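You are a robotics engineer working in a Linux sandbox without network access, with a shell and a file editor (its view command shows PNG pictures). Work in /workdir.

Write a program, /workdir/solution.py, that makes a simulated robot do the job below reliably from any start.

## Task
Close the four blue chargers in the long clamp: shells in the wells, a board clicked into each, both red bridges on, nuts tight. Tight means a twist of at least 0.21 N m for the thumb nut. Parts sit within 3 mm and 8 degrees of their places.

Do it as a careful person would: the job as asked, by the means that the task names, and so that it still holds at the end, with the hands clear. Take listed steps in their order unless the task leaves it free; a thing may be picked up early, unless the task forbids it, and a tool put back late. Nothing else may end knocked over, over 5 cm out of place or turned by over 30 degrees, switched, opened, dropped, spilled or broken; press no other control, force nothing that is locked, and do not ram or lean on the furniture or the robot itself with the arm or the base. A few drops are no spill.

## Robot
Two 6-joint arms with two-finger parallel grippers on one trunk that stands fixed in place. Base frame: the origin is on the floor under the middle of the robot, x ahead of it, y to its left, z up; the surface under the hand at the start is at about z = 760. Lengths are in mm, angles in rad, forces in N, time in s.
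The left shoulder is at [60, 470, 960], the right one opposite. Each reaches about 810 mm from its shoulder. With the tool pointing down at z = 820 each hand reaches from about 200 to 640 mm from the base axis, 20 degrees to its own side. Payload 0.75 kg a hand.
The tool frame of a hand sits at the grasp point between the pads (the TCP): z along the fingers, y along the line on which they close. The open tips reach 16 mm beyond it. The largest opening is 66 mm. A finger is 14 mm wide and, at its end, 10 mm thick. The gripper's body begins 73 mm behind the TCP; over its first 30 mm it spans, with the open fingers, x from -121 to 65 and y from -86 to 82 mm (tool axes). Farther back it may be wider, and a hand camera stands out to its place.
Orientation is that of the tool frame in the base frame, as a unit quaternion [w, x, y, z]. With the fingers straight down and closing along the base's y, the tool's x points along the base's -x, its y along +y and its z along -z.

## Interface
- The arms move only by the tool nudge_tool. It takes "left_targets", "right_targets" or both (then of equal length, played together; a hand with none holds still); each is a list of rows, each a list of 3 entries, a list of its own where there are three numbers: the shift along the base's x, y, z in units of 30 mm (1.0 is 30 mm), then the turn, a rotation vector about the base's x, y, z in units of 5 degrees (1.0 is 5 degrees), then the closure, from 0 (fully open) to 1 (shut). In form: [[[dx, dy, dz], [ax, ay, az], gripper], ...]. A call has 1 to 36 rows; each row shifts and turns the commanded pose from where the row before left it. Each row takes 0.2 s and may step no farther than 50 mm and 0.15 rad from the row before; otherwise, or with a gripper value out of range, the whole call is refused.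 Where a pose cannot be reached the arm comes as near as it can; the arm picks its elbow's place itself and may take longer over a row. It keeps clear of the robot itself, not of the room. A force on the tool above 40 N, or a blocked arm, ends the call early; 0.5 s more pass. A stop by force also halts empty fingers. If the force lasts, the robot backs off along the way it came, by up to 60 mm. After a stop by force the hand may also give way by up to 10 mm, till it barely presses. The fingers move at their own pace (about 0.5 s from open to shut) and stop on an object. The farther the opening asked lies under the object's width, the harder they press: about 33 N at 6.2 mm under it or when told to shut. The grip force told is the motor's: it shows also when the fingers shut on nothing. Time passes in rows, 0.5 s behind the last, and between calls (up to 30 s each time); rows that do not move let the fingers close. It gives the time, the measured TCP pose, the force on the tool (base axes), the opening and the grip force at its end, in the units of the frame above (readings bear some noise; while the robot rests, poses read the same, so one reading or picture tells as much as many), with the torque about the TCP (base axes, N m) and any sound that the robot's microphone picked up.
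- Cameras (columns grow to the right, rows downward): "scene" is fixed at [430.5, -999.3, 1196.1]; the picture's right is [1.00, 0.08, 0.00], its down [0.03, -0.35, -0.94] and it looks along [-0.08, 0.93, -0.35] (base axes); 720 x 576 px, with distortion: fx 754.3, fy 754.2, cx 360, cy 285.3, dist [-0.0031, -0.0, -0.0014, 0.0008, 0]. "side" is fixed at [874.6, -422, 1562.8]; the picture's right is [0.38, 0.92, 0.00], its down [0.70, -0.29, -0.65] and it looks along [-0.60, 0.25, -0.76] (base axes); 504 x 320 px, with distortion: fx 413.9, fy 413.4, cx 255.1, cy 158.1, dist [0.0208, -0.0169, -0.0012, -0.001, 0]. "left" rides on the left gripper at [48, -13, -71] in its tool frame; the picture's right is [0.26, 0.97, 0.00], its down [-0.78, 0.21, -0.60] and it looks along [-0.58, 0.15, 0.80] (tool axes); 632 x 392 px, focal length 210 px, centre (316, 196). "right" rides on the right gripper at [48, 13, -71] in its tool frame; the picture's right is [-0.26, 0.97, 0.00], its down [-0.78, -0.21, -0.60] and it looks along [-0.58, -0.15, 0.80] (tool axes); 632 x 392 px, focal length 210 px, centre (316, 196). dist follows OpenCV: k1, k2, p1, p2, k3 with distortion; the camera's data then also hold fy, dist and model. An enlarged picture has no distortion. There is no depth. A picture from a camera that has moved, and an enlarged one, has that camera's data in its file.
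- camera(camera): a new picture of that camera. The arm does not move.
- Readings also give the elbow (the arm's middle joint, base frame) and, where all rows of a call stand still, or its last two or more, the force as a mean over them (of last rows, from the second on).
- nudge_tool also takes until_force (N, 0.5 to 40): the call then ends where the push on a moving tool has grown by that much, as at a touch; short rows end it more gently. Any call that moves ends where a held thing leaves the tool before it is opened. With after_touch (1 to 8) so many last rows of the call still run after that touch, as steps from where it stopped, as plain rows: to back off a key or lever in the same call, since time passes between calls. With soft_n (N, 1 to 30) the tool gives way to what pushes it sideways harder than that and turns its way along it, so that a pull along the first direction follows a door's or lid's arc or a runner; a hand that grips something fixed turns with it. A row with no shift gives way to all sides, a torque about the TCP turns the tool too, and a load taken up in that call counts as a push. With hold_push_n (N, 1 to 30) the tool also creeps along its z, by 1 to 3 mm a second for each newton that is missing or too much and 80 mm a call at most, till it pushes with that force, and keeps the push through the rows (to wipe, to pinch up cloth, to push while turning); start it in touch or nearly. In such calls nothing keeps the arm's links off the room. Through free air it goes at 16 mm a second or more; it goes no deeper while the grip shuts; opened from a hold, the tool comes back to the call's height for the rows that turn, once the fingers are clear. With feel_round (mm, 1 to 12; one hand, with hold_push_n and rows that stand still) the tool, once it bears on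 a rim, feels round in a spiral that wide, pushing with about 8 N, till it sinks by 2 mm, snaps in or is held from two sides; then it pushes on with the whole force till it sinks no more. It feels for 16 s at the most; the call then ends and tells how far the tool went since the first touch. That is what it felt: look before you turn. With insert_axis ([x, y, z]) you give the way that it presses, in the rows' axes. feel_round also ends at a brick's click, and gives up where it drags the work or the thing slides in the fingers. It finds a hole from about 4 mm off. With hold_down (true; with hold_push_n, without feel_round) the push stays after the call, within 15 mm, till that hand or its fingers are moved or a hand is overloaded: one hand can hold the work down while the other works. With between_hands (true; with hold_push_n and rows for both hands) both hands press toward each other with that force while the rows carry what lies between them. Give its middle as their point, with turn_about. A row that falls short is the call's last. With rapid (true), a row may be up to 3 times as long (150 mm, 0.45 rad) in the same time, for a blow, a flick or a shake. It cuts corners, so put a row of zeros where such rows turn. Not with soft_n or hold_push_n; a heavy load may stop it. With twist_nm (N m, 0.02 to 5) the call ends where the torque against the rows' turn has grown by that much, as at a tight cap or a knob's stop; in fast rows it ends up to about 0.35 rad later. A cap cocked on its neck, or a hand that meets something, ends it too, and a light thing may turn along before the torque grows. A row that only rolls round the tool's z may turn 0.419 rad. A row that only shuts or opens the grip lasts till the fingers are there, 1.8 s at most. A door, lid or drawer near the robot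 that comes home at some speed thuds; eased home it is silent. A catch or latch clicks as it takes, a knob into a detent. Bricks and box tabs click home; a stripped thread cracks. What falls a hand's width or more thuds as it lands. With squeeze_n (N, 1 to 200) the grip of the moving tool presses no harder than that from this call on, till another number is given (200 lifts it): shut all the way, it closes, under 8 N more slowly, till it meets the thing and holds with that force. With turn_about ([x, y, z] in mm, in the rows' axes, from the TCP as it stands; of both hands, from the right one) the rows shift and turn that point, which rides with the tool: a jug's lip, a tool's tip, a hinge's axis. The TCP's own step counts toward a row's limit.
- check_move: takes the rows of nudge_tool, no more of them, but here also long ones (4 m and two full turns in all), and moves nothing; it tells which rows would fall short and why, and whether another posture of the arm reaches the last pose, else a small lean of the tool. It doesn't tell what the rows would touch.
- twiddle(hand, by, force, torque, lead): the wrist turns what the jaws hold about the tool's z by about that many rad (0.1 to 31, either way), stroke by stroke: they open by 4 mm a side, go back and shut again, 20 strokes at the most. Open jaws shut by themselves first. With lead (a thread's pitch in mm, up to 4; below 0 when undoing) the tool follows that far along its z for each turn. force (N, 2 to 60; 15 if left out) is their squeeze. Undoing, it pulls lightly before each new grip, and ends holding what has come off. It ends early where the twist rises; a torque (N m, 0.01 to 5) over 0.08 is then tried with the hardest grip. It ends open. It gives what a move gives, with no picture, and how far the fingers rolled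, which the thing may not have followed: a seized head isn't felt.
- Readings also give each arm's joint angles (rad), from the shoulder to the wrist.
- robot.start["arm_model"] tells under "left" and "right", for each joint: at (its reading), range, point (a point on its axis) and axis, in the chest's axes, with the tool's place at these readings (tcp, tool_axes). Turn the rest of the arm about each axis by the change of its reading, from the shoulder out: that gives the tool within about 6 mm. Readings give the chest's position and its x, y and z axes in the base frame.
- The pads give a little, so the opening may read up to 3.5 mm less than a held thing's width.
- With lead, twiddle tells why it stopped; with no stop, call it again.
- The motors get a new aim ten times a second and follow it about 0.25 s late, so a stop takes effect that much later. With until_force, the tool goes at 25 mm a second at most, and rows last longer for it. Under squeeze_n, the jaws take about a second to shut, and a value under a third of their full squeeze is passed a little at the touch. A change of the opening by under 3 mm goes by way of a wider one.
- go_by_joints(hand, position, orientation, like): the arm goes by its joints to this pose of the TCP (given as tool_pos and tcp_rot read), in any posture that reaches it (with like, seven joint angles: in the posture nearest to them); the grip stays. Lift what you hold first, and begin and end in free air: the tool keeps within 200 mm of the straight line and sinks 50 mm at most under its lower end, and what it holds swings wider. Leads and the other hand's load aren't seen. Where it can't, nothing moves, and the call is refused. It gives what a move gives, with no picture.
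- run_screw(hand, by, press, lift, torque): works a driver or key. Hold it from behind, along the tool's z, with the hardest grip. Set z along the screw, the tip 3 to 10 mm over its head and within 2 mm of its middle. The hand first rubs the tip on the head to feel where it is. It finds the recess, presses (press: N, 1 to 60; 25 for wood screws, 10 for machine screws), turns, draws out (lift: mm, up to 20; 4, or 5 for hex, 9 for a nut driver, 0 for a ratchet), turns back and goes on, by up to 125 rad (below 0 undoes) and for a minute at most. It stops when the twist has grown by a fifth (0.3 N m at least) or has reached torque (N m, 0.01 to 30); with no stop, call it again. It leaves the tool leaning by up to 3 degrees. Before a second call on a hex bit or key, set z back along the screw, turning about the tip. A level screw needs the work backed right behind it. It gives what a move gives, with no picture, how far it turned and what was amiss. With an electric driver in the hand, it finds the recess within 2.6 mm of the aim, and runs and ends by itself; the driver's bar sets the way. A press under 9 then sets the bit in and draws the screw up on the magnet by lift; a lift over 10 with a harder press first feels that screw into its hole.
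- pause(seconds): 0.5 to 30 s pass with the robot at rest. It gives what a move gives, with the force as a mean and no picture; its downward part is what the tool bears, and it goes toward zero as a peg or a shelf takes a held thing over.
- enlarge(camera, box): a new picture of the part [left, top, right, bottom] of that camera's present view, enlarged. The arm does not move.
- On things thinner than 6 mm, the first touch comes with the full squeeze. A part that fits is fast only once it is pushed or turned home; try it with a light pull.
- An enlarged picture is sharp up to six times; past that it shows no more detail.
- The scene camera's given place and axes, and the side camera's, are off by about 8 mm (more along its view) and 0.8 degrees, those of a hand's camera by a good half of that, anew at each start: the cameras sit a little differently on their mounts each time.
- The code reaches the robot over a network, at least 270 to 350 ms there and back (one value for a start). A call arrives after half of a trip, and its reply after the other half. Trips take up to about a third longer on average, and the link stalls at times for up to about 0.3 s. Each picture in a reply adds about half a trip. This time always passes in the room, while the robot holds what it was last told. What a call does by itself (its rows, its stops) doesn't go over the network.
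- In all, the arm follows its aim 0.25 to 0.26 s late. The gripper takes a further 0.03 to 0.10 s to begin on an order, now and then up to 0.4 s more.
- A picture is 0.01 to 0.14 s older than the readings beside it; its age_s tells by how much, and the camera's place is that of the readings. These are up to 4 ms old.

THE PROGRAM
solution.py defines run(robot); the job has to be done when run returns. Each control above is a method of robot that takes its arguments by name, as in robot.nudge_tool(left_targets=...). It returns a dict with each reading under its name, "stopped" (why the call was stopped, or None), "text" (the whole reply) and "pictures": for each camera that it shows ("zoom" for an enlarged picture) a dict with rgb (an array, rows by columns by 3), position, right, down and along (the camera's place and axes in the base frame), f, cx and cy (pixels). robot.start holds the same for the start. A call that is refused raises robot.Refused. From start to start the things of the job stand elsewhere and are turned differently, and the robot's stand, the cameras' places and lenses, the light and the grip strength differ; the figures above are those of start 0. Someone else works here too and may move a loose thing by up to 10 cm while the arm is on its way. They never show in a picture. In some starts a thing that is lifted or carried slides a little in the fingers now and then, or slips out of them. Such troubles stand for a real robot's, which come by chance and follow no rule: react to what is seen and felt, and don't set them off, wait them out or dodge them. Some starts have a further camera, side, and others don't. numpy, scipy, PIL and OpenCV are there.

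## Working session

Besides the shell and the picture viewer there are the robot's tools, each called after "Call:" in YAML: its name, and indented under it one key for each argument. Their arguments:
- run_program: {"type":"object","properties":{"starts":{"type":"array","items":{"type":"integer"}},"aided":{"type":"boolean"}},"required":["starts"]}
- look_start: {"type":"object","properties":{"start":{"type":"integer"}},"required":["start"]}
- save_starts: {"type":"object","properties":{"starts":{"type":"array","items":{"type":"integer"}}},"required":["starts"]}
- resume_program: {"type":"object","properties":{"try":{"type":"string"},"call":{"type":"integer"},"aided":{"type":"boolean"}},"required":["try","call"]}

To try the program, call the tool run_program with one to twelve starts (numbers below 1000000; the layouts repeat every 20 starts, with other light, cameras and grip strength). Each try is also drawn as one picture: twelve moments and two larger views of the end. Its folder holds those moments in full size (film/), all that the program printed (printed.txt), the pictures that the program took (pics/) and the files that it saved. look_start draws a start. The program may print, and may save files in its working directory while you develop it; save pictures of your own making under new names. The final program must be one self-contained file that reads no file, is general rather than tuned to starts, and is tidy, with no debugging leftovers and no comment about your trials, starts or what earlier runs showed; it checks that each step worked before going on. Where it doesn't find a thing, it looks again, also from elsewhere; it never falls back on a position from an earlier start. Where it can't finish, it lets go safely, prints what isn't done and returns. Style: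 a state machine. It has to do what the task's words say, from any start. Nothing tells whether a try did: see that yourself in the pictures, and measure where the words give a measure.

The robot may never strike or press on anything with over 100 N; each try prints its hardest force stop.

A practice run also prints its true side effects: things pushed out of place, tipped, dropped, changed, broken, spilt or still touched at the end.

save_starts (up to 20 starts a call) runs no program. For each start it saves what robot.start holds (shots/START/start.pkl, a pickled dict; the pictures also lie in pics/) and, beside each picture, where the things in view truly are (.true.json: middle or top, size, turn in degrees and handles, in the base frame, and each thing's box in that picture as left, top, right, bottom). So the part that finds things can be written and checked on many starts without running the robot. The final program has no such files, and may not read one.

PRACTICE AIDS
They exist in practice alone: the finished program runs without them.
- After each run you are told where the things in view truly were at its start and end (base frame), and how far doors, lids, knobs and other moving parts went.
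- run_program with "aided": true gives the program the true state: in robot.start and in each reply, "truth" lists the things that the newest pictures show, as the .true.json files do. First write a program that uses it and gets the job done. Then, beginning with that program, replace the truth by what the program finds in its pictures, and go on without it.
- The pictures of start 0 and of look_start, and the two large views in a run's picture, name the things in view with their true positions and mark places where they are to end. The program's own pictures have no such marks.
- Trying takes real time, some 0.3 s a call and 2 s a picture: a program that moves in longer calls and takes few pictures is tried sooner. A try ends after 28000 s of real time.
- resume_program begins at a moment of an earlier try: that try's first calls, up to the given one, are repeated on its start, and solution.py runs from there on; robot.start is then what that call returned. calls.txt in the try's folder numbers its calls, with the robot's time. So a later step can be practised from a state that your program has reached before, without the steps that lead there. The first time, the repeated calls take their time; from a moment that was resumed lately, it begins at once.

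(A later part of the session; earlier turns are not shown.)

```bash
cd /workdir; ls; wc -l src/*.py; cat src/10_geometry.py src/20_arm.py
```

```text
__pycache__
dev
old
pics
runs
shots
solution.py
src
start0
tmp
   89 src/10_geometry.py
  237 src/20_arm.py
  203 src/30_pictures.py
  150 src/40_shapes.py
  139 src/50_hand.py
   40 src/60_survey.py
  205 src/70_bench.py
  138 src/80_plans.py
  438 src/90_job.py
 1639 total
from collections import namedtuple
from contextlib import suppress
from dataclasses import dataclass, replace
from itertools import combinations, islice, product

import cv2
import numpy as np
from scipy.spatial.transform import Rotation

# ------------------------------------------------------------------ geometry
# Lengths are in mm and turns in degrees; a pose is a 4 x 4 matrix.

norm = np.linalg.norm


def turn(x=0.0, y=0.0, z=0.0):
    """The pose that turns by a rotation vector."""
    pose = np.eye(4)
    pose[:3, :3] = cv2.Rodrigues(np.radians([x, y, z]))[0]
    return pose


def shift(x=0.0, y=0.0, z=0.0):
    pose = np.eye(4)
    pose[:3, 3] = x, y, z
    return pose


def frame(place, axes):
    pose = shift(*place)
    left, _, right = np.linalg.svd(axes)
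    pose[:3, :3] = left @ right
    return pose


def invert(pose):
    return np.linalg.inv(pose)


def carry(pose, points):
    return np.asarray(points, float) @ pose[:3, :3].T + pose[:3, 3]


def rotation_of(pose):
    return Rotation.from_matrix(pose[:3, :3]).as_rotvec(degrees=True)


def as_vector(pose):
    return np.r_[pose[:3, 3], rotation_of(pose)]


def as_pose(vector):
    return shift(*vector[:3]) @ turn(*vector[3:])


def gap(start, goal):
    """Shift and turn, in base axes, that lead from one pose to another."""
    return np.r_[goal[:3, 3] - start[:3, 3], rotation_of(goal @ invert(start))]


def advance(pose, step):
    return frame(pose[:3, 3] + step[:3], (turn(*step[3:]) @ pose)[:3, :3])


def heading(pose):
    return np.degrees(np.arctan2(pose[1, 0] - pose[0, 1], pose[0, 0] + pose[1, 1]))


def upright(pose):
    return shift(*pose[:3, 3]) @ turn(z=heading(pose))


def lean_of(pose):
    return np.degrees(np.arccos(np.clip(pose[2, 2], -1, 1)))


def wrap(angle, period=360.0):
    return (angle + period / 2) % period - period / 2


def lattice(*axes):
    return np.stack(np.meshgrid(*axes, indexing="ij"), -1).reshape(-1, len(axes))


def span(half, step):
    count = int(half / step)
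    return np.arange(-count, count + 1) * step


# ------------------------------------------------------------------ the arms

DOWN = turn(y=180)          # fingers down, closing along y
ACROSS = turn(z=-90) @ DOWN     # the tool in the frame of a part that it grips across its width
FULL_OPENING = 66.0
TIP_X, TIP_Z = 3.3, 16.0    # middle of the fingertips in the tool frame
FREE_FORCE = 2.0            # the upward force that friction feigns in a free descent
STILL = [0.0, 0.0, 0.0]


def closure_for(opening):
    return float(np.clip(1 - opening / FULL_OPENING, 0, 1))


class Trouble(Exception):
    """A step did not work; the message says what was seen or felt, the weight how much patience it costs."""

    def __init__(self, message, weight=1):
        super().__init__(message)
        self.weight = weight


class Arm:
    """Kinematics of one arm, and moves that close the loop on its readings."""

    def __init__(self, link, name):
        self.link, self.name = link, name
        self.side = 1 if name == "right" else -1
        model = link.robot.start["arm_model"][name]
        shoulder, elbow, wrist = (np.array(model["point"][i]) for i in (1, 3, 5))
        self.shoulder = shoulder + link.robot.start["chest position"]
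        self.upper, self.fore = norm(elbow - shoulder), norm(wrist - elbow)
        self.hand = norm(model["tcp"] - wrist)
        self.crook = np.arctan2(60, 300)
        self.limits = np.delete(model["range"], 2, axis=0)
        self.offsets = np.zeros(6)      # true joint angles less their readings
        self.closure = 0.0
        self.command = self.joints_at(self.told)
        self.lead = np.zeros(6)         # how far each joint's command is ahead for the sake of its friction

    def read(self, what):
        return self.link.latest[f"{self.name}_{what}"]

    @property
    def told(self):
        w, x, y, z = self.read("tcp_rot")
        return frame(self.read("tool_pos"), Rotation.from_quat([x, y, z, w]).as_matrix())

    @property
    def joints(self):
        return self.joints_at(self.told) + self.offsets

    @property
    def pose(self):
        return self.pose_at(self.joints)

    @property
    def opening(self):
        return self.read("width")

    @property
    def force(self):
        return np.array(self.link.latest.get(f"{self.name}_mean force", self.read("contact_force")))

    @property
    def twist(self):
        """The torque against a clockwise turn about the fingers."""
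        return -self.told[:3, 2] @ self.read("ft_torque")

    def wrist(self, pose):
        return pose[:3, 3] - pose[:3, 2] * self.hand

    def stretch(self, pose):
        """What is left of the arm's length at this pose."""
        return self.upper + self.fore - norm(self.wrist(pose) - self.shoulder)

    def pose_at(self, joints):
        q = np.degrees(joints * [self.side, 1, 1, self.side, 1, self.side])
        crook = np.degrees(self.crook)
        return (shift(*self.shoulder) @ turn(z=q[0]) @ turn(y=q[1] + crook) @ shift(z=self.upper)
                @ turn(y=q[2] - crook) @ shift(z=self.fore) @ turn(z=q[3]) @ turn(y=q[4])
                @ turn(z=q[5]) @ shift(z=self.hand))

    def joints_at(self, pose):
        out = self.wrist(pose) - self.shoulder
        cosine = (out @ out - self.upper ** 2 - self.fore ** 2) / (2 * self.upper * self.fore)
        bend = np.arccos(np.clip(cosine, -1, 1))
        rise = (np.arctan2(norm(out[:2]), out[2])
                - np.arctan2(self.fore * np.sin(bend), self.upper + self.fore * np.cos(bend)))
        yaw = np.arctan2(out[1], out[0])
        hand = (turn(z=np.degrees(yaw)) @ turn(y=np.degrees(rise + bend))).T @ pose
        return np.array([self.side * yaw, rise - self.crook, bend + self.crook,
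                         self.side * np.arctan2(hand[1, 2], hand[0, 2]), np.arccos(hand[2, 2]),
                         self.side * np.arctan2(hand[2, 1], -hand[2, 0])])

    def reaches(self, pose, spare=8.0):
        if self.stretch(pose) < spare:
            return False
        joints = self.joints_at(pose)
        return bool(np.all(joints > self.limits[:, 0] + 0.1) and np.all(joints < self.limits[:, 1] - 0.1))

    def dead_band(self, pose):
        """How far, in rad, each joint's command must lead before the joint moves; the shoulder's grows with its load."""
        out = norm((self.wrist(pose) - self.shoulder)[:2])
        return np.array([3.0, 3 + 0.026 * out, 7.0, 2.5, 3.0, 3.5]) / 1000

    def send(self, commands, rest=0, **options):
        """Commands a path of joint readings, then stands still for some rows."""
        rows = []
        for command in commands:
            step, self.command = gap(self.pose_at(self.command), self.pose_at(command)), command
            parts = int(max(norm(step[:3]) / 48, norm(step[3:]) / 8.5)) + 1
            rows += [[(step[:3] / parts / 30).tolist(), (step[3:] / parts / 5).tolist(), self.closure]] * parts
        rows += [[STILL, STILL, self.closure]] * rest
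        for first in range(0, len(rows), 36):
            reply = self.link.call("nudge_tool", **{f"{self.name}_targets": rows[first:first + 36]}, **options)
            if reply["stopped"]:
                self.command, self.lead = self.joints_at(self.told), np.zeros(6)
                raise Trouble(f"the {self.name} arm was stopped: {reply['stopped']}", weight=4)

    def take_command(self):
        """Sets the command to the present pose, so that it is exactly known from here on."""
        self.command, self.lead = self.joints_at(self.told), np.zeros(6)
        self.link.call("go_by_joints", hand=self.name, position=self.read("tool_pos"),
                       orientation=self.read("tcp_rot"), like=self.read("joint angles"))

    def play(self, path, rest=0, **options):
        """Runs through a path of joint angles; the command of a joint that turns back first crosses its dead band."""
        last, commands = self.joints, []
        sag = self.command - self.lead - last
        for joints in path:
            way, last = np.clip((joints - last) / 0.002, -1, 1), joints
            self.lead = self.lead + abs(way) * (np.sign(way) * self.dead_band(self.pose_at(joints)) - self.lead)
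            commands.append(joints + sag + self.lead)
        self.send(commands, rest, **options)

    def roll(self, angle, nudge=STILL, **options):
        """Turns the last joint to an angle, while the tool's command shifts by the nudge."""
        change = self.joints_at(shift(*nudge) @ self.pose_at(self.command)) - self.command
        change[5] = angle - self.command[5]
        count = int(abs(change[5]) / 0.147) + 1
        self.send(self.command + np.outer(np.arange(1, count + 1) / count, change), **options)

    def steer(self, miss, point):
        """One small step of a point that rides with the tool. The stiff elbow is never turned back for a correction."""
        joints, here = self.joints, self.pose @ point
        slopes = np.transpose([gap(here, self.pose_at(joints + 0.001 * unit) @ point) for unit in np.eye(6)])
        vertical = np.linalg.solve(slopes, [0, 0, miss[2], 0, 0, 0])
        change = np.zeros(6)
        change[2] = np.clip(np.linalg.solve(slopes, miss)[2], *sorted([0, 1.6 * vertical[2]]))
        rising = miss[2] != 0
        weights = np.array([3, 3, 2 * rising, 0.5, 0.5, 1.5])
        free = np.array([True, rising, False, True, True, True])
        change[free] = np.linalg.lstsq(slopes[:, free] * weights[:, None], (miss - slopes @ change) * weights)[0]
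        self.play([joints + change / 1000 * part for part in (1 / 3, 2 / 3, 1)])

    def lower(self, goal, point, mouth, aim=0.8, push=6.0, until=lambda: False):
        """Lets a point down to the goal, lined up to within aim at the height of the mouth. Tells whether it met something."""
        free_forces, pauses = [FREE_FORCE], 0
        for _ in range(70):
            miss = gap(self.pose @ point, goal)
            height, aside = -miss[2], norm(miss[:2])
            if height < 0.8:
                return False
            step, gain = min(height, max(3.0, (height - mouth) / 3)), 0.45
            if height < mouth - 3:
                gain *= max(0.0, 1 - 1 / max(aside, 1))
            elif aside > aim + 0.3 * max(height - step - mouth, 0) and pauses < 8:
                step, gain, pauses = 0.0, 0.7, pauses + 1
            self.steer(np.r_[miss[:2] * gain, -step, miss[3:] * 0.45], point)
            if until() or self.force[2] > np.median(free_forces) + push:
                return True
            if step and height + gap(self.pose @ point, goal)[2] > step / 2:
                free_forces.append(self.force[2])
        raise Trouble(f"the {self.name} hand did not get down")

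    def rise(self, height, step=8.0):
        """Goes straight up in corrected steps."""
        goal = shift(z=height) @ self.pose
        for _ in range(20):
            miss = gap(self.pose, goal)
            if miss[2] < 3:
                return
            self.steer(np.r_[miss[:2] * 0.6, min(miss[2], step), miss[3:] * 0.45], np.eye(4))
        raise Trouble(f"the {self.name} hand did not get up")

    def drawn_in(self, pose):
        """The pose, moved level toward the shoulder if it is out of reach."""
        out = self.wrist(pose) - self.shoulder
        level = np.sqrt((self.upper + self.fore - 10) ** 2 - out[2] ** 2)
        return shift(*out[:2] * min(level / norm(out[:2]) - 1, 0)) @ pose

    def attitude(self, pose):
        """Wrist place, lean and spin of a pose, with the spin counted as the last joint can follow."""
        flipped = pose @ DOWN
        axis = np.cross([0, 0, 1], flipped[:3, 2])
        lean = axis / max(norm(axis), 1e-9) * lean_of(flipped)
        out = self.wrist(pose) - self.shoulder
        bearing = np.degrees(np.arctan2(out[1], out[0]))
        return np.r_[self.wrist(pose), lean, bearing + wrap(heading(turn(*-lean) @ flipped) - bearing)]

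    def sweep(self, *goals, pace=35.0):
        """A long move through free air, by way of the given poses."""
        path, last = [], self.attitude(self.pose)
        for goal in goals:
            change = self.attitude(goal) - last
            count = int(1.3 * max(norm(change[:3]) / pace, norm(change[3:]) / 7.5)) + 1
            for t in np.arange(1, count + 1) / count:
                at = last + change * (t + t * t * (3 - 2 * t)) / 2
                pose = shift(*at[:3]) @ turn(*at[3:6]) @ turn(z=at[6]) @ DOWN @ shift(z=self.hand)
                path.append(self.joints_at(pose))
            last = last + change
        self.play(path, rest=1)

    def set_opening(self, opening, **options):
        self.closure = closure_for(opening)
        self.play([], rest=3, **options)


class Link:
    """The robot's calls, its newest readings and how many boards it has heard click home and stay there."""

    def __init__(self, robot):
        self.robot, self.latest, self.clicks = robot, robot.start, 0

    def call(self, control, **arguments):
        try:
            reply = getattr(self.robot, control)(**arguments)
        except self.robot.Refused as refusal:
            raise Trouble(f"{control} was refused: {refusal}") from refusal
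        if "right_tool_pos" in reply:
            self.latest = reply
        heard = str(reply.get("heard"))
        self.clicks += heard.count("snap") - heard.count("pop")
        return reply
```

```bash
cd /workdir; cat src/90_job.py
```

```text
# ------------------------------------------------------------------ the job

CLEAR_HEIGHT = 875.0        # on the way, nothing hangs lower than this
MOST_TROUBLES, MOST_POPS = 24, 40       # for one seat
OVERSHOOT = 10.0            # a part is let down at most this far past its seat
STROKE = 2.6                # rad that the last joint turns to either side
MOST_STROKES = 14
LIGHT_GRIP, FULL_GRIP = 12, 200
SEATED_TWIST, LEAST_TWIST, GOOD_TWIST = 0.1, 0.235, 0.25    # N m; much more would pop the boards out of their clicks
PROBES = [(0, 0), (0, 0), (0.9, 0), (-0.9, 0), (0, 2), (0, -2), (1.8, 0), (-1.8, 0)]    # aims at a seat, try by try


def vantage(x, y, z, pitch, yaw):
    return shift(x, y, z) @ turn(y=pitch) @ turn(z=yaw) @ DOWN


PARKS = {"right": vantage(300, -400, 1080, 0, -60), "left": vantage(300, 300, 1080, 0, -15)}
VANTAGES = {"right": [vantage(380, -260, 1100, 8, 15), vantage(490, -260, 1060, 8, 15), vantage(450, -200, 1000, 0, -60),
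                      vantage(450, -500, 1020, 0, -90), vantage(330, -130, 1020, 0, -90)],
            "left": [PARKS["left"], vantage(480, 280, 1060, 8, -15), vantage(420, 260, 1020, 0, 60),
                     vantage(330, 130, 1020, 0, 90)]}


class Job:
    """The state machine: each state is a method that gives the next one."""

    def __init__(self, robot):
        self.link = Link(robot)
        self.right, self.left = Hand(self.link, "right"), Hand(self.link, "left")
        self.bench = Bench([self.right, self.left])
        self.planner = Planner(self.bench, self.right, self.left)
        self.open_seats = list(JOB)
        self.hand = self.right      # the hand at work; the other one is parked
        self.plan = None
        self.origin = None          # where the part in hand was taken from
        self.twist = 0.0            # how tight the nut at work has been turned
        self.troubles = self.pops = self.probes = self.strokes = self.silent_presses = 0

    def run(self):
        state = self.survey
        while state:
            try:
                state = state()
            except Trouble as trouble:
                print(f"Trouble: {trouble}.")
                self.troubles += trouble.weight
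                state = self.recover if self.troubles <= MOST_TROUBLES else self.give_up

    # ---- moving and looking

    def employ(self, hand):
        if hand is not self.hand:
            self.travel(PARKS[self.hand.name])
        self.hand = hand

    def travel(self, goal):
        """Moves up, across and down, unless the goal is close by."""
        hand, goal = self.hand, self.hand.drawn_in(goal)
        hang = TIP_Z + (hand.load.kind.height if hand.load else 0)
        vias = [hand.drawn_in(shift(z=CLEAR_HEIGHT + hang - pose[2, 3]) @ pose)
                for pose in (hand.pose, goal) if pose[2, 3] - hang < CLEAR_HEIGHT]
        step = gap(hand.pose, goal)
        hand.sweep(*(vias if norm(step[:2]) > 30 or norm(step[3:]) > 40 else []), goal, pace=20 if hand.load else 35)

    def look(self):
        shot = self.hand.develop(self.hand.picture())
        self.bench.observe(shot)
        return shot

    def views(self):
        """Shots from where the hand is, then from higher up, then from farther back."""
        yield self.look()
        for step in (shift(z=30), shift(y=-25 * self.hand.side, z=20)):
            self.hand.sweep(self.hand.drawn_in(step @ self.hand.pose))
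            yield self.look()

    def seat_pose(self):
        """Where the part is to end, turned as the hand will hold it there."""
        seat = self.plan.seat
        pose = self.bench.pose(seat)
        if seat in BOARD_SEATS:
            shell = self.bench.pose(self.bench.occupant(Part(SHELL, CLAMP, seat.local)))
            pose = shift(*shell[:2, 3], pose[2, 3]) @ turn(z=heading(shell))
        if seat in NUT_SEATS:
            return pose @ turn(z=np.degrees(self.hand.joints_at(pose @ self.plan.grip)[5] + STROKE))
        return pose @ facing(self.hand)

    def standing(self):
        """How high the part stands over its seat."""
        return self.bench.pose(self.plan.part)[2, 3] - self.bench.pose(self.plan.seat)[2, 3]

    def unclicked(self):
        """How many of the boards in the clamp have not been heard to click, or have popped out again."""
        return sum(bool(self.bench.occupant(seat)) for seat in BOARD_SEATS) - self.link.clicks

    # ---- states: finding

    def survey(self):
        """Both cameras learn how they sit on their hands, and find the fixtures and the parts."""
        shots = []
        for hand, count in ((self.left, 1), (self.right, 3)):
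            pictures = [self.link.robot.start["pictures"][hand.name]]
            hand.take_command()
            for pose in VANTAGES[hand.name][:count]:
                hand.sweep(pose)
                pictures.append(hand.picture())
            self.bench.atlas.set_mount(hand, hand.find_mount(pictures))
            shots = [hand.develop(picture) for picture in pictures] + shots
        for step in (self.bench.observe, self.bench.take_stock):
            for shot in shots:
                shot.hand.situate(shot)
                step(shot)
        self.open_seats[:4] = self.planner.well_order()
        return self.choose

    def choose(self):
        if not self.open_seats:
            return self.finish
        self.plan = self.planner.route(self.open_seats[0])
        return self.approach if self.plan else self.search

    def search(self):
        """Looks from one place after another until there is a way to go on."""
        seat, self.bench.spots = self.open_seats[0], []
        for hand in (self.hand, self.left if self.hand is self.right else self.right):
            self.employ(hand)
            for pose in sorted(VANTAGES[hand.name], key=lambda pose: norm(gap(hand.pose, pose)[:2])):
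                self.travel(pose)
                shot = self.look()
                self.bench.take_stock(shot)
                self.bench.recount(shot, seat.kind)
                if self.planner.route(seat):
                    return self.choose
        raise Trouble(f"no {seat.kind.name} was found within reach", weight=13)

    def look_below(self):
        """Seeks a part that has slipped or been tipped over, however it has landed."""
        self.plan = None
        self.travel(shift(z=max(CLEAR_HEIGHT - self.hand.pose[2, 3], 0)) @ self.hand.pose)
        for shot in self.views():
            self.bench.take_stock(shot)
            for kind in FALLEN.get(self.open_seats[0].kind, ()):
                self.bench.spot(shot, kind, within=160)
        return self.choose

    # ---- states: bringing a part to its seat

    def approach(self):
        """Hovers over the part and makes sure of its place."""
        _, hand, part, spin, grip, _ = self.plan
        self.employ(hand)
        hand.closure, expected = closure_for(part.kind.opening), self.bench.pose(part)
        self.travel(shift(z=part.kind.bite + 26) @ upright(expected) @ spin @ grip)
        self.bench.atlas.loosen(TRAY)
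        for shot in self.views():
            if part.kind is NUT and self.bench.upturned(shot, part):
                part.kind, self.plan = UPTURNED_NUT, None
                raise Trouble("the nut lies upside down")
            if self.bench.located(part) and self.bench.confirm(shot, part, 10, part.kind.play):
                break
        else:
            if self.bench.located(part):
                self.bench.parts.remove(part)
            self.bench.take_stock(shot)
        if not self.bench.still_at(part, expected) or part not in self.bench.parts:
            raise Trouble(f"the {part.kind.name} is not where it was")
        return self.grasp

    def grasp(self):
        _, hand, part, spin, grip, _ = self.plan
        kind, pose, tips = part.kind, self.bench.pose(part), shift(z=TIP_Z)
        goal = upright(pose) @ spin @ grip
        step = gap(hand.pose, goal)
        if norm(step[:2]) > 5 or step[2] < -kind.bite - 40:
            hand.sweep(shift(z=kind.bite + 15) @ goal)
        if hand.lower(goal @ tips, tips, 3, aim=1.2) and gap(hand.pose, goal)[2] < -kind.bite / 2:
            raise Trouble(f"the fingers met something over the {kind.name}")
        hand.set_opening(0, squeeze_n=FULL_GRIP)
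        if abs(hand.opening - 2 * kind.half[0] + 1) > 3:
            raise Trouble(f"the fingers closed to {hand.opening:.0f} mm on the {kind.name}")
        if gap(hand.pose, goal)[2] > 3:
            raise Trouble(f"the fingers sank too far down the {kind.name}")
        self.origin = next((seat for seat in RESTS + JOB if self.bench.occupant(seat) is part),
                           Seat(kind, part.carrier, part.local @ spin @ facing(hand), 0))
        self.bench.pick_up(part, hand, pose @ spin)
        self.twist = self.probes = self.strokes = 0
        hand.rise(self.origin.depth + 8)
        return self.bring

    def bring(self):
        """Holds the part over its seat and looks at both."""
        hand, seat, expected = self.hand, self.plan.seat, self.seat_pose()
        self.travel(hand.placing(expected @ shift(z=seat.depth + HOVER)))
        hand.check_hold()
        self.bench.atlas.loosen(TRAY)
        if not any(self.bench.confirm_load(shot) for shot in self.views()):
            print(f"The {seat.kind.name} is felt but not seen in the fingers.")
        if seat.carrier is TRAY and not self.bench.still_at(seat, expected):
            self.plan = self.plan._replace(seat=None)
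            raise Trouble("the tray is not where it was")
        if seat in NUT_SEATS and hand.holds_askew():
            self.plan = self.plan._replace(seat=None)
            raise Trouble("the nut lies askew in the fingers")
        return self.insert

    def divert(self):
        """Finds a place to put down a part that cannot go where it was meant to."""
        for pose in VANTAGES[self.hand.name]:
            if plan := self.planner.detour(self.plan, self.open_seats[0]):
                self.plan = plan
                return self.bring
            self.travel(pose)
            self.bench.take_stock(self.look())
        raise Trouble(f"there is no place to put the {self.plan.part.kind.name} down", weight=13)

    def insert(self):
        hand, seat = self.hand, self.plan.seat
        pose = self.seat_pose() @ shift(*PROBES[self.probes % len(PROBES)])
        foot = shift(z=-min(seat.kind.height, 45))
        goal, point = pose @ foot, hand.load.local @ foot
        step = gap(hand.pose @ point, goal)
        if seat in NUT_SEATS:
            hand.take_command()
        if norm(step[:2]) > 5 or norm(step[3:]) > 4 or step[2] < -seat.depth - HOVER - 15:
            hand.sweep(hand.placing(pose @ shift(z=seat.depth + HOVER - 8)))
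        met = hand.lower(goal @ shift(z=-OVERSHOOT), point, seat.depth + OVERSHOOT, push=5)
        hand.check_hold()
        if met and self.standing() < seat.leeway:
            return self.thread if seat in NUT_SEATS else self.release
        self.probes += 1
        standing = self.standing()
        hand.rise(seat.depth - standing + 8)
        raise Trouble(f"the {seat.kind.name} stopped {standing:.0f} mm over its seat")

    def release(self):
        _, hand, part, _, _, seat = self.plan
        self.bench.put_down(hand, seat.carrier, shift(z=-self.standing()) @ upright(self.bench.pose(part)) @ facing(hand))
        hand.set_opening(part.kind.opening)
        hand.rise(part.kind.bite + 20, step=12)
        return self.click if seat in BOARD_SEATS else self.verify

    def turn_over(self):
        """Rights a fallen part: grips it, tips it in the air, sets it down and draws the fingers off it."""
        hand, part = self.hand, self.plan.part
        pose = self.bench.pose(part)
        place = shift(*pose[:2, 3], TABLE) @ turn(z=heading(pose)) @ facing(hand)
        for way in RIGHTINGS[part.kind]:
            aloft = [shift(z=20) @ place @ tool for tool in way]
            hand.sweep(aloft[0])
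            if hand.lower(place @ way[0], np.eye(4), 10, aim=1.2):
                hand.rise(5)
            hand.set_opening(0)
            hand.rise(12)
            hand.sweep(*aloft[1:])
            hand.lower(shift(z=-8) @ place @ way[-1], np.eye(4), 15, aim=1.2, push=5)
            hand.set_opening(part.kind.opening)
            hand.sweep(hand.pose @ shift(z=-25), *aloft[::-1])
        raise Trouble(f"the {part.kind.name} had to be righted")

    # ---- states: fastening

    def press(self, top):
        """Pushes down on a top face with the shut fingertips, until a click is heard."""
        hand, tips, clicks = self.hand, shift(TIP_X, 0, TIP_Z), self.link.clicks
        hand.closure = 1.0
        self.travel(shift(z=18) @ top @ ACROSS @ invert(tips))
        hand.lower(shift(z=-8) @ top @ ACROSS, tips, 14, aim=1.5, push=16, until=lambda: self.link.clicks > clicks)
        hand.rise(20, step=12)
        self.silent_presses = 0 if self.link.clicks > clicks else self.silent_presses + 1

    def settle_clicks(self):
        """Mends the count for sounds that went unheard: a board that stays silent under press after press is home."""
        if self.unclicked() < 0 or self.silent_presses >= 4:
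            self.link.clicks += self.unclicked()
            self.silent_presses = 0

    def click(self):
        """Presses the board home, beside its socket."""
        for along in (8, -8):
            if self.unclicked() > 0:
                self.press(self.seat_pose() @ shift(y=along))
        self.hand.set_opening(BOARD.opening)
        return self.verify

    def thread(self):
        """Gives the nut its first turn, so that it stays on the stud when it is let go."""
        hand = self.hand
        self.bench.put_down(hand, CLAMP, self.seat_pose() @ shift(z=self.standing()))
        hand.roll(STROKE, hand.told[:3, 3] + [0, 0, 3] - hand.pose_at(hand.command)[:3, 3])
        return self.screw

    def nut_miss(self):
        """The shift that brings the fingers to their place on the nut."""
        return gap(self.hand.pose, self.seat_pose() @ shift(z=self.standing() + TIP_Z - 11))[:3]

    def regrip(self, angle, squeeze):
        """Lets go of the nut, sees how far down it is, turns the wrist back and grips it again."""
        hand = self.hand
        hand.set_opening(NUT.opening + 1)
        self.bench.confirm(self.look(), self.plan.part, 3, (1, 1, 3, 1, 1, 0.1))
        hand.roll(angle)
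        for _ in range(3):
            if norm(self.nut_miss() * [1, 1, 0.7]) > 2.5:
                hand.roll(angle + 1.3, 0.8 * self.nut_miss())
                hand.roll(angle)
        nudge = 0.7 * self.nut_miss() - [0, 0, 1]
        hand.set_opening(0, squeeze_n=squeeze)
        if abs(hand.opening - 2 * NUT.half[0] + 1) > 3:
            raise Trouble(f"the fingers closed to {hand.opening:.0f} mm on the nut")
        return nudge

    def straddle(self):
        """Sets the open fingers round a nut that is on its stud."""
        hand, goal = self.hand, self.seat_pose() @ shift(z=self.standing() + 2) @ self.plan.grip
        self.travel(shift(z=35) @ goal)
        self.check_seat()
        hand.take_command()
        if hand.lower(goal, np.eye(4), 12, aim=1.5) and gap(hand.pose, goal)[2] < -4:
            raise Trouble("the fingers met something over the nut")
        return self.screw

    def screw(self):
        """One stroke of the wrist with a light grip; near the seat it goes in steps and stops where the nut begins to bear."""
        hand, nudge, twists = self.hand, self.regrip(-STROKE, LIGHT_GRIP), [0.0]
        self.strokes += 1
        angles = np.linspace(-STROKE, STROKE, 18 if self.standing() < 1.8 else 2)[1:]
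        for angle in angles:
            hand.roll(angle, nudge / len(angles))
            twists.append(hand.twist)
            if self.standing() < 1.8 and np.mean(twists[-2:]) > SEATED_TWIST:
                return self.tighten
        return self.screw if self.strokes < MOST_STROKES else self.tighten

    def tighten(self):
        """Turns the nut on in small steps with the full grip, until the mean twist is safely over the least that is asked."""
        hand, twists = self.hand, [0.0] * 8
        enough = GOOD_TWIST if self.pops < 3 else LEAST_TWIST
        self.regrip(-1.0, FULL_GRIP)
        while hand.command[5] < STROKE and np.mean(twists[-8:]) < enough and self.unclicked() <= 0:
            hand.roll(hand.command[5] + (0.04 if max(twists[-3:]) > 1.5 * SEATED_TWIST else 0.1))
            twists.append(hand.twist)
        self.twist = np.mean(twists[-8:])
        if self.unclicked() > 0:
            hand.roll(hand.command[5] - 1.6)
            self.twist = 0.0
        hand.set_opening(NUT.opening)
        hand.rise(30, step=12)
        return self.reclick if self.unclicked() > 0 else self.verify

    def reclick(self):
        """Presses the boards home again, through the bridge under the slackened nut."""
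        for seat in BOARD_SEATS:
            if abs(seat.local[1, 3] - self.plan.seat.local[1, 3]) < BRIDGE.half[1]:
                self.press(self.bench.pose(seat) @ shift(z=BRIDGE.height))
        self.settle_clicks()
        self.hand.set_opening(NUT.opening)
        self.pops += 1
        print("A board popped under the load; the nut was slackened and the board pressed home again.")
        return self.straddle if self.pops <= MOST_POPS else self.give_up

    # ---- states: checking and ending

    def check_seat(self, felt=False):
        """Measures the part in its seat; one that is neither seen nor felt there is given up for lost."""
        part = self.plan.part
        spread = (2, 2, 2, 2, 2, min(part.kind.play[5], 3))
        if not any(self.bench.confirm(shot, part, 4, spread) for shot in self.views()) and not felt:
            self.bench.parts.remove(part)
            raise Trouble(f"the {part.kind.name} is not seen in its seat")

    def verify(self):
        """Looks whether the part sits where it was put."""
        part, seat = self.plan.part, self.plan.seat
        self.check_seat(felt=self.twist > 0 or seat in BOARD_SEATS and self.unclicked() <= 0)
        if seat is self.open_seats[0]:
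            if self.standing() > 2.5:
                raise Trouble(f"the {part.kind.name} stands {self.standing():.1f} mm over its seat")
            if part.kind in (SHELL, BRIDGE) and abs(wrap(heading(part.local), 180)) > 5:
                raise Trouble(f"the {part.kind.name} sits turned")
            self.settle_clicks()
            if self.unclicked() > 0:
                raise Trouble("a board is not clicked home")
            if part.kind is NUT and self.twist < LEAST_TWIST:
                raise Trouble("the nut is not yet tight")
            self.bench.fitted.append(part)
            self.open_seats.remove(seat)
            self.troubles = self.pops = 0
        return self.turn_over if part.kind in RIGHTINGS else self.choose

    def recover(self):
        """Goes on from whatever the hand still holds or has put down."""
        if not self.plan:
            return self.choose
        hand, part, seat = self.hand, self.plan.part, self.plan.seat
        if hand.load:
            hand.check_hold()
            return self.bring if seat else self.divert
        hand.set_opening(part.kind.opening)
        if part in self.bench.parts and (part.carrier is hand or part.kind in RIGHTINGS):
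            self.bench.parts.remove(part)
            return self.look_below
        if hand.pose[2, 3] < CLEAR_HEIGHT:
            hand.rise(25, step=12)
        if self.bench.occupant(seat) is part and seat in BOARD_SEATS + NUT_SEATS:
            return self.click if part.kind is BOARD else self.straddle
        return self.choose

    def give_up(self):
        """Puts back what the hand holds and lets go."""
        hand = self.hand
        if hand.load:
            self.plan, self.probes = self.plan._replace(seat=self.origin), 0
        for _ in range(4):
            with suppress(Trouble):
                if hand.load and self.plan.seat:
                    self.bring()
                    self.insert()
                    self.release()
        with suppress(Trouble):
            if hand.load:
                hand.lower(shift(z=TABLE - hand.pose[2, 3]) @ hand.pose, np.eye(4), 100)
        with suppress(Trouble):
            hand.load = None
            hand.set_opening(NUT.opening)
        return self.finish

    def finish(self):
        with suppress(Trouble):
            self.travel(PARKS[self.hand.name])
        for kind in (SHELL, BOARD, BRIDGE, NUT):
            if count := sum(seat.kind is kind for seat in self.open_seats):
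                print(f"Not done: {count} x {kind.name}.")
        if not self.open_seats:
            print("Done: the four chargers are closed in the clamp and both nuts are tight.")


def run(robot):
    Job(robot).run()
```

```bash
cd /workdir; cat src/30_pictures.py src/40_shapes.py
```

```text
# ------------------------------------------------------------------ pictures and outlines
# An outline is an array with one row for each sample of an edge: its point, its tangent, and
# the mix of colours that rises toward the inside (on the tangent's left, seen from the camera).

RED, GREEN, BLUE = np.eye(3)
ANY_CHANGE = np.zeros(3)


def outline(points, tangents, colour):
    return np.c_[points, tangents, np.tile(colour, (len(points), 1))]


def line(start, end, count, colour):
    start, way = np.array(start, float), np.subtract(end, start)
    along = (np.arange(count)[:, None] + 1.0) / (count + 1)
    return outline(start + way * along, np.tile(way / norm(way), (count, 1)), colour)


def rectangle(half, z, spacing, colour):
    corners = [np.array([sx * half[0], sy * half[1], z]) for sx, sy in ((-1, -1), (1, -1), (1, 1), (-1, 1))]
    return np.vstack([line(a, b, max(int(norm(b - a) / spacing), 2), colour)
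                      for a, b in zip(corners, corners[1:] + corners[:1])])


def stadium(half, z, spacing, colour):
    """An oblong along y with round ends; with equal halves, a circle."""
    radius, straight = half[0], half[1] - half[0]
    count = int(np.pi * radius / spacing) + 1
    angle = (np.arange(count) + 0.5) / count * np.pi
    cos, sin = np.cos(angle), np.sin(angle)
    end = outline(np.c_[radius * cos, straight + radius * sin, z + 0 * cos], np.c_[-sin, cos, 0 * cos], colour)
    if straight > 0:
        side = line((radius, -straight, z), (radius, straight, z), int(2 * straight / spacing), colour)
        end = np.vstack([side, end])
    return np.vstack([end, placed(turn(z=180), end)])


def placed(pose, edges):
    return np.c_[carry(pose, edges[:, :3]), edges[:, 3:6] @ pose[:3, :3].T, edges[:, 6:]]


Block = namedtuple("Block", "pose half")


def block(pose, half, low, high):
    return Block(pose @ shift(z=(low + high) / 2), np.array([*half, (high - low) / 2]))


def corners(body):
    return carry(body.pose, lattice(*[(-half, half) for half in body.half]))


def clearance(points, blocks):
    """The least distance from the points to the blocks; negative inside one."""
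    least = np.inf
    for pose, half in blocks:
        beyond = abs(carry(invert(pose), points)) - half
        least = min(least, (norm(np.maximum(beyond, 0), axis=1) + np.minimum(beyond.max(1), 0)).min())
    return least


def in_sight(points, eye, blocks):
    """Which points no block hides from the eye."""
    clear = np.ones(len(points), bool)
    for pose, half in blocks:
        back = invert(pose)
        start, way = carry(back, points), carry(back, eye) - carry(back, points) + 1e-9
        crossings = np.stack([(-half - start) / way, (half - start) / way])
        enter, leave = crossings.min(0).max(1), crossings.max(0).min(1)
        clear &= (enter > leave) | (leave < 0) | (enter > 1)
    return clear


def sample(image, pixels):
    pixels = np.asarray(pixels, np.float32)
    flat = pixels.reshape(len(pixels), -1, 2)
    values = cv2.remap(image, flat, None, cv2.INTER_LINEAR, borderMode=cv2.BORDER_REPLICATE)
    return values.reshape(pixels.shape[:-1] + image.shape[2:])


Fit = namedtuple("Fit", "pose support count information")


class Shot:
    """One picture, with the pose of its camera and the part of it that the fingers leave free."""

    def __init__(self, picture):
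        axes = np.transpose([picture["right"], picture["down"], picture["along"]])
        self.pose = frame(picture["position"], axes)
        self.focal, self.centre = picture["f"], np.array([picture["cx"], picture["cy"]]) - 0.5
        self.rgb = picture["rgb"].astype(np.float32)
        self.free = np.zeros(self.rgb.shape[:2], np.float32)
        self.uncover()

    @property
    def eye(self):
        return self.pose[:3, 3]

    def project(self, points):
        ahead = carry(invert(self.pose), points)
        depth = ahead[..., 2:]
        return np.where(depth > 5, ahead[..., :2] / np.maximum(depth, 5) * self.focal + self.centre, -1e4)

    def sees(self, points):
        return sample(self.free, self.project(points)) > 0.9

    def uncover(self):
        self.free[3:-3, 3:-3] = 1

    def cover(self, points, margin=3):
        """Marks the convex body with these corner points as hiding what lies behind it."""
        hull = cv2.convexHull(self.project(points).round().astype(np.int32))
        cv2.fillConvexPoly(self.free, hull, 0)
        cv2.polylines(self.free, [hull], True, 0, int(2 * margin * self.focal / 210) + 1)

    def traces(self, edges):
        """Pixels of the samples, and the unit steps across them toward the inside."""
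        pixels = self.project(edges[:, :3])
        along = self.project(edges[:, :3] + 0.05 * edges[:, 3:6]) - pixels
        along /= norm(along, axis=1, keepdims=True) + 1e-12
        return pixels, along @ [[0, -1], [1, 0]]

    def rise(self, edges, pixels, across, width):
        """How steeply each edge's colour rises at these pixels, given as (edge, candidate, 2)."""
        step = across[:, None] * width
        change = sample(self.rgb, pixels + step) - sample(self.rgb, pixels - step)
        colours = edges[:, None, 6:]
        return np.where(colours.any(2), (change * colours).sum(2), norm(change, axis=2) / 2)

    def measure(self, edges, reach):
        """Where the picture's edges lie within reach of the samples, and how far each is trusted."""
        pixels, across = self.traces(edges)
        offsets = span(reach + 1, 0.5)
        probes = pixels[:, None] + offsets[:, None] * across[:, None]
        sideways = (across @ [[0, 1], [-1, 0]])[:, None]
        rise = sum(self.rise(edges, probes + k * sideways, across, 0.75) for k in (-1, 0, 1)) / 3
        before, here, after = rise[:, :-2], rise[:, 1:-1], rise[:, 2:]
        merit = np.where((here >= before) & (here > after), here * np.exp(-0.5 * (offsets[1:-1] / reach) ** 2), -1)
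        best = np.arange(len(edges)), merit.argmax(1)
        bend = np.minimum(before[best] - 2 * here[best] + after[best], -1e-6)
        offset = offsets[1:-1][best[1]] + 0.25 * np.clip((before[best] - after[best]) / bend, -1, 1)
        trust = np.where(merit[best] > 3, np.minimum(here[best] / 15, 1), 0)
        return pixels + offset[:, None] * across, across, trust

    def exposed(self, model, pose, blocks):
        """The part of an outline that no block hides when it lies at this pose."""
        return model[in_sight(carry(pose, model[:, :3]), self.eye, blocks)]

    def visible(self, model, pose):
        edges = placed(pose, model)
        return edges[self.sees(edges[:, :3])] if len(edges) else edges

    def lengths(self, edges):
        """How much edge in the picture each sample stands for."""
        return np.minimum(norm(np.gradient(self.project(edges[:, :3]), axis=0), axis=1), 8)

    def search(self, model, pose, moves, width=1.5):
        """Of the poses move @ pose, the one whose outline lies best on the picture's edges."""
        edges = self.visible(model, pose)
        if len(edges) < 8:
            return pose
        along = np.cumsum(self.lengths(edges))
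        edges = edges[np.unique(np.searchsorted(along, np.linspace(0, along[-1], 100)))]
        pixels = self.project((edges[:, :3] @ moves[:, :3, :3].reshape(-1, 3).T).reshape(len(edges), -1, 3)
                              + moves[:, :3, 3])
        rise = self.rise(edges, pixels, self.traces(edges)[1], width) * sample(self.free, pixels)
        return moves[np.clip(rise, -10, 30).sum(0).argmax()] @ pose

    def fit(self, model, pose, pivot, spread, reaches=(4, 3, 2), expected=None):
        """Fits a pose to the edges, as a shift and turn of the expected one in the pivot's frame."""
        expected = pose if expected is None else expected
        prior = np.linalg.inv(spread if np.ndim(spread) == 2 else np.diag(np.square(spread, dtype=float)))
        support, edges, information = 0.0, [], np.zeros((6, 6))
        for reach in reaches:
            edges = self.visible(model, pose)
            if len(edges) < 6:
                return Fit(pose, 0.0, 0, prior)
            found, across, trust = self.measure(edges, reach)
            points = carry(invert(pose), edges[:, :3])
            for _ in range(4):
                ahead = carry(invert(self.pose) @ pose, points)
                miss = ((self.project(carry(pose, points)) - found) * across).sum(1)
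                slope = np.c_[across, -(across * ahead[:, :2]).sum(1) / ahead[:, 2]] * self.focal / ahead[:, 2:]
                slope = slope @ (invert(self.pose) @ pivot)[:3, :3]
                slope = np.c_[slope, np.radians(np.cross(carry(invert(pivot) @ pose, points), slope))]
                weight = trust / (1 + (miss / (0.25 * reach)) ** 2)
                information = slope.T @ (slope * weight[:, None])
                strayed = as_vector(invert(pivot) @ pose @ invert(expected) @ pivot)
                step = np.linalg.solve(information + prior, slope.T @ (weight * miss) + prior @ strayed)
                pose = pivot @ as_pose(-step) @ invert(pivot) @ pose
            support = float(np.average(trust * (abs(miss) < 1.0), weights=self.lengths(edges)))
        return Fit(pose, support, len(edges), information + prior)


def moves_about(pivot, *axes):
    """All combinations of these shifts along x, y, z and turns about them, in the pivot's frame."""
    steps = lattice(*axes)
    moves = np.tile(np.eye(4), (len(steps), 1, 1))
    moves[:, :3, 3] = steps[:, :3]
    moves[:, :3, :3] = Rotation.from_rotvec(steps[:, 3:], degrees=True).as_matrix()
    return pivot @ moves @ invert(pivot)


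# ------------------------------------------------------------------ shapes
# Each thing has its origin in the middle of its top face and its length along y.

TABLE = 760.0


def finger_outline(opening):
    """The fingers' edges as a hand's own camera sees them, in the tool frame."""
    tip, heel, front = np.array([4.9, 0.08, 14.79]), np.array([-1.36, 0.08, 14.79]), np.array([8.0, 2.19, 15.76])
    edges = np.vstack([line(front, front + [6.18, 12.99, -30], 20, GREEN), line(heel, tip, 4, GREEN),
                       line(heel + [-16.38, 4.59, -45], heel, 20, GREEN)])
    edges[:, 1] += opening / 2
    return np.vstack([edges, edges * [1, -1, 1, -1, 1, -1, 1, 1, 1]])


def finger_corners(opening):
    finger = np.array([[8, 0, 16], [8, 2.2, 16], [-1.4, 0, 15], [-1.4, 2.2, 15], [14, 15, -14], [24, 5, -42],
                       [24, 36, -42], [-34, 7, -75], [-34, 45, -75]]) + [0, opening / 2, 0]
    return finger, finger * [1, -1, 1]


def hand_surface(opening):
    """Points on the fingers and on the undersides of their rail, the camera and the motor."""
    fingers = [np.linspace(a, b, 8) for finger in finger_corners(opening) for a, b in combinations(finger, 2)]
    return np.vstack([*fingers, lattice(span(32, 8), span(88, 8), [-73]), lattice(span(16, 8) + 50, span(32, 8), [-68]),
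                      lattice(span(36, 9) - 86, span(45, 9), [-92])])


def paleness(rgb):
    red, green, _ = np.moveaxis(rgb, -1, 0)
    return np.clip(np.minimum((red / green - 0.78) / 0.1, (1.6 - red / green) / 0.1), -1, 1)


def blueness(rgb):
    _, green, blue = np.moveaxis(rgb, -1, 0)
    return np.clip((blue / green - 1.25) / 0.15, -1, 1)


def redness(rgb):
    red, green, blue = np.moveaxis(rgb, -1, 0)
    return np.clip((red / np.maximum(green, blue) - 1.35) / 0.25, -1, 1)


def brassiness(rgb):
    red, _, blue = np.moveaxis(rgb, -1, 0)
    return np.minimum(paleness(rgb), np.maximum((red / blue - 1.05) / 0.1, (blue > 215) - 1))


def green_by(rgb, factor):
    red, green, blue = np.moveaxis(rgb, -1, 0)
    return (green > factor * red) & (green > blue)


def tray_colours(rgb):
    return np.maximum(paleness(rgb), blueness(rgb))


@dataclass(eq=False)
class Kind:
    name: str
    half: tuple             # half its width and length
    height: float
    outline: np.ndarray     # the edges of its top face
    colour: object          # gives 1 for its colour and -1 for others
    patch: float = 0.0      # how far along y from the middle that colour shows
    bite: float = 0.0       # how far the fingertips go under its top
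    spins: tuple = (0,)     # turns about z that leave it the same
    hole: np.ndarray = None
    foot: tuple = ()        # lower edges that the camera of the holding hand sees
    skirt: float = 0.0      # how far down the sides look like the top face
    play: tuple = (6, 6, 0.7, 0.7, 0.7, 5)     # how far its pose may be from where it was last seen
    least_support: float = 0.55                 # the share of its outline that a picture must bear out

    @property
    def opening(self):
        return 2 * self.half[0] + 13

    def edges(self, eye):
        """The outline as seen from a place in the thing's frame: a skirt in view shows by its lower edge."""
        edges = self.outline.copy()
        near = np.cross(eye - edges[:, :3], edges[:, 3:6])[:, 2] > 0
        edges[near & ~edges[:, 6:].any(1), 2] -= self.skirt
        return edges

    def body(self, pose):
        return block(pose, self.half, -self.height, -0.5)


WELLS, POSTS, POCKETS = (101.0, 29.0, -29.0, -101.0), (65.0, -65.0), (-90.0, -30.0, 30.0, 90.0)
POST_HALF, STUD_TOP, TAB_HALF, TAB_HEIGHT = (4.5, 4.5), 50.5, (13.0, 160.0), 7.0

CLAMP = Kind("clamp", (30.1, 135.0), 35.5, np.vstack(
    [rectangle((30.1, 135.0), 0, 5, RED)] + [placed(shift(y=y), stadium((12.45, 21.05), 0, 3.5, -RED)) for y in WELLS]),
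    paleness)
TRAY = Kind("tray", (52.7, 125.2), 29.0, rectangle((52.7, 125.2), 0, 5, RED), tray_colours)
SHELL = Kind("shell", (10.0, 19.0), 57.0, stadium((8.55, 17.95), 0, 2, 0.7 * RED - 1.4 * BLUE), blueness, patch=15, bite=22,
             foot=stadium((9.8, 19.2), -39.5, 1.5, (BLUE - RED) / 2)[18:27])
SHELL_RIM = np.vstack([SHELL.outline, stadium((9.85, 19.1), 0, 1.5, ANY_CHANGE)])
PRONG_HEADS = np.vstack([placed(shift(y=y), rectangle((2.9, 0.55), -38, 0.7, RED)) for y in (-6.35, 6.35)])
SOCKET = rectangle((2.55, 6.2), 0, 1.2, -GREEN)
BASE_PLATE = rectangle((7.05, 15.3), -39, 1.5, 2 * GREEN - RED - BLUE)
BOARD = Kind("board", (7.95, 18.2), 40.0, np.vstack([stadium((7.9, 18.1), 0, 2.5, ANY_CHANGE), SOCKET]), paleness,
             patch=12, bite=16, hole=SOCKET, foot=BASE_PLATE[BASE_PLATE[:, 1] > 10], skirt=3.4)
SQUARE_HOLE, ROUND_HOLE = rectangle((5.55, 5.55), 0, 2.5, -RED), stadium((4.05, 4.05), 0, 1.5, -RED)
BRIDGE = Kind("bridge", (11.0, 53.9), 14.0, np.vstack([rectangle((11.0, 53.9), 0, 3, (RED - GREEN) / 2), SQUARE_HOLE]),
              redness, patch=45, bite=12, spins=(0, 180), least_support=0.75)
NUT = Kind("nut", (14.0, 14.0), 16.0, np.vstack([stadium((13.4, 13.4), 0, 2.5, ANY_CHANGE), ROUND_HOLE]),
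           brassiness, patch=9, bite=13, spins=tuple(range(0, 360, 15)), hole=ROUND_HOLE,
           play=(6, 6, 1, 8, 8, 0.1))
EMPTY_POCKETS = {SHELL: stadium((11.15, 20.5), 0, 4, -RED), BOARD: rectangle((7.2, 17.8), 0, 4, -RED)}

# How a part may land after it has slipped. The nut on its rim has its origin on its axis, which lies along y.
BOSS = np.vstack([stadium((9.0, 9.0), 0, 2, ANY_CHANGE), ROUND_HOLE])
RIM_ARC = placed(turn(x=90), stadium((14.0, 14.0), 0, 2, ANY_CHANGE)[3:19])
UPTURNED_NUT = replace(NUT, name="upturned nut", hole=BOSS,
                       outline=np.vstack([stadium((13.6, 13.6), -4, 2.5, ANY_CHANGE), ROUND_HOLE]))
EDGEWISE_NUT = Kind("edgewise nut", (14.0, 8.0), 14.0, np.vstack(
    [placed(turn(z=spin) @ shift(y=6), np.vstack([RIM_ARC, line((14, -12, 0), (14, 0, 0), 5, ANY_CHANGE)]))
     for spin in (0, 180)]), brassiness, patch=2, bite=8, spins=(0, 180))
EDGEWISE_BRIDGE = replace(BRIDGE, name="edgewise bridge", half=(7.0, 53.9), height=22.0,
                          outline=rectangle((7.0, 53.9), 0, 3, (RED - GREEN) / 2))
FALLEN = {NUT: (UPTURNED_NUT, EDGEWISE_NUT), BRIDGE: (EDGEWISE_BRIDGE,)}


@dataclass(eq=False)
class Part:
    """A part, at a pose in the frame of what carries it: a fixture, a hand or (None) the table."""
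    kind: Kind
    carrier: object
    local: np.ndarray


@dataclass(eq=False)
class Seat(Part):
    """A place for a part, which it enters at a depth above its end; it may stop short by the leeway."""
    depth: float
    leeway: float = 3.5


RIM, CAP_TOP = 26.0, 29.0     # heights of a seated shell and of its clicked board over the clamp
SHELL_SEATS = [Seat(SHELL, CLAMP, shift(0, y, RIM), 17, leeway=5) for y in WELLS]
BOARD_SEATS = [Seat(BOARD, CLAMP, shift(0, y, CAP_TOP), 38, leeway=19) for y in WELLS]
BRIDGE_SEATS = [Seat(BRIDGE, CLAMP, shift(0, y, CAP_TOP + BRIDGE.height), 22) for y in POSTS]
NUT_SEATS = [Seat(NUT, CLAMP, shift(0, y, CAP_TOP + BRIDGE.height + NUT.height), 7, leeway=9.5) for y in POSTS]
JOB = SHELL_SEATS + BOARD_SEATS + BRIDGE_SEATS + NUT_SEATS
TRAY_POCKETS = ([Seat(SHELL, TRAY, shift(27, y, 33), 15) for y in POCKETS]
                + [Seat(BOARD, TRAY, shift(-27, y, 21.8), 18) for y in POCKETS])
RESTS = TRAY_POCKETS + SHELL_SEATS[:1] + [Seat(BRIDGE, TRAY, shift(0, y, BRIDGE.height), 0) for y in (-95, -60, 0, 60, 95)]
```

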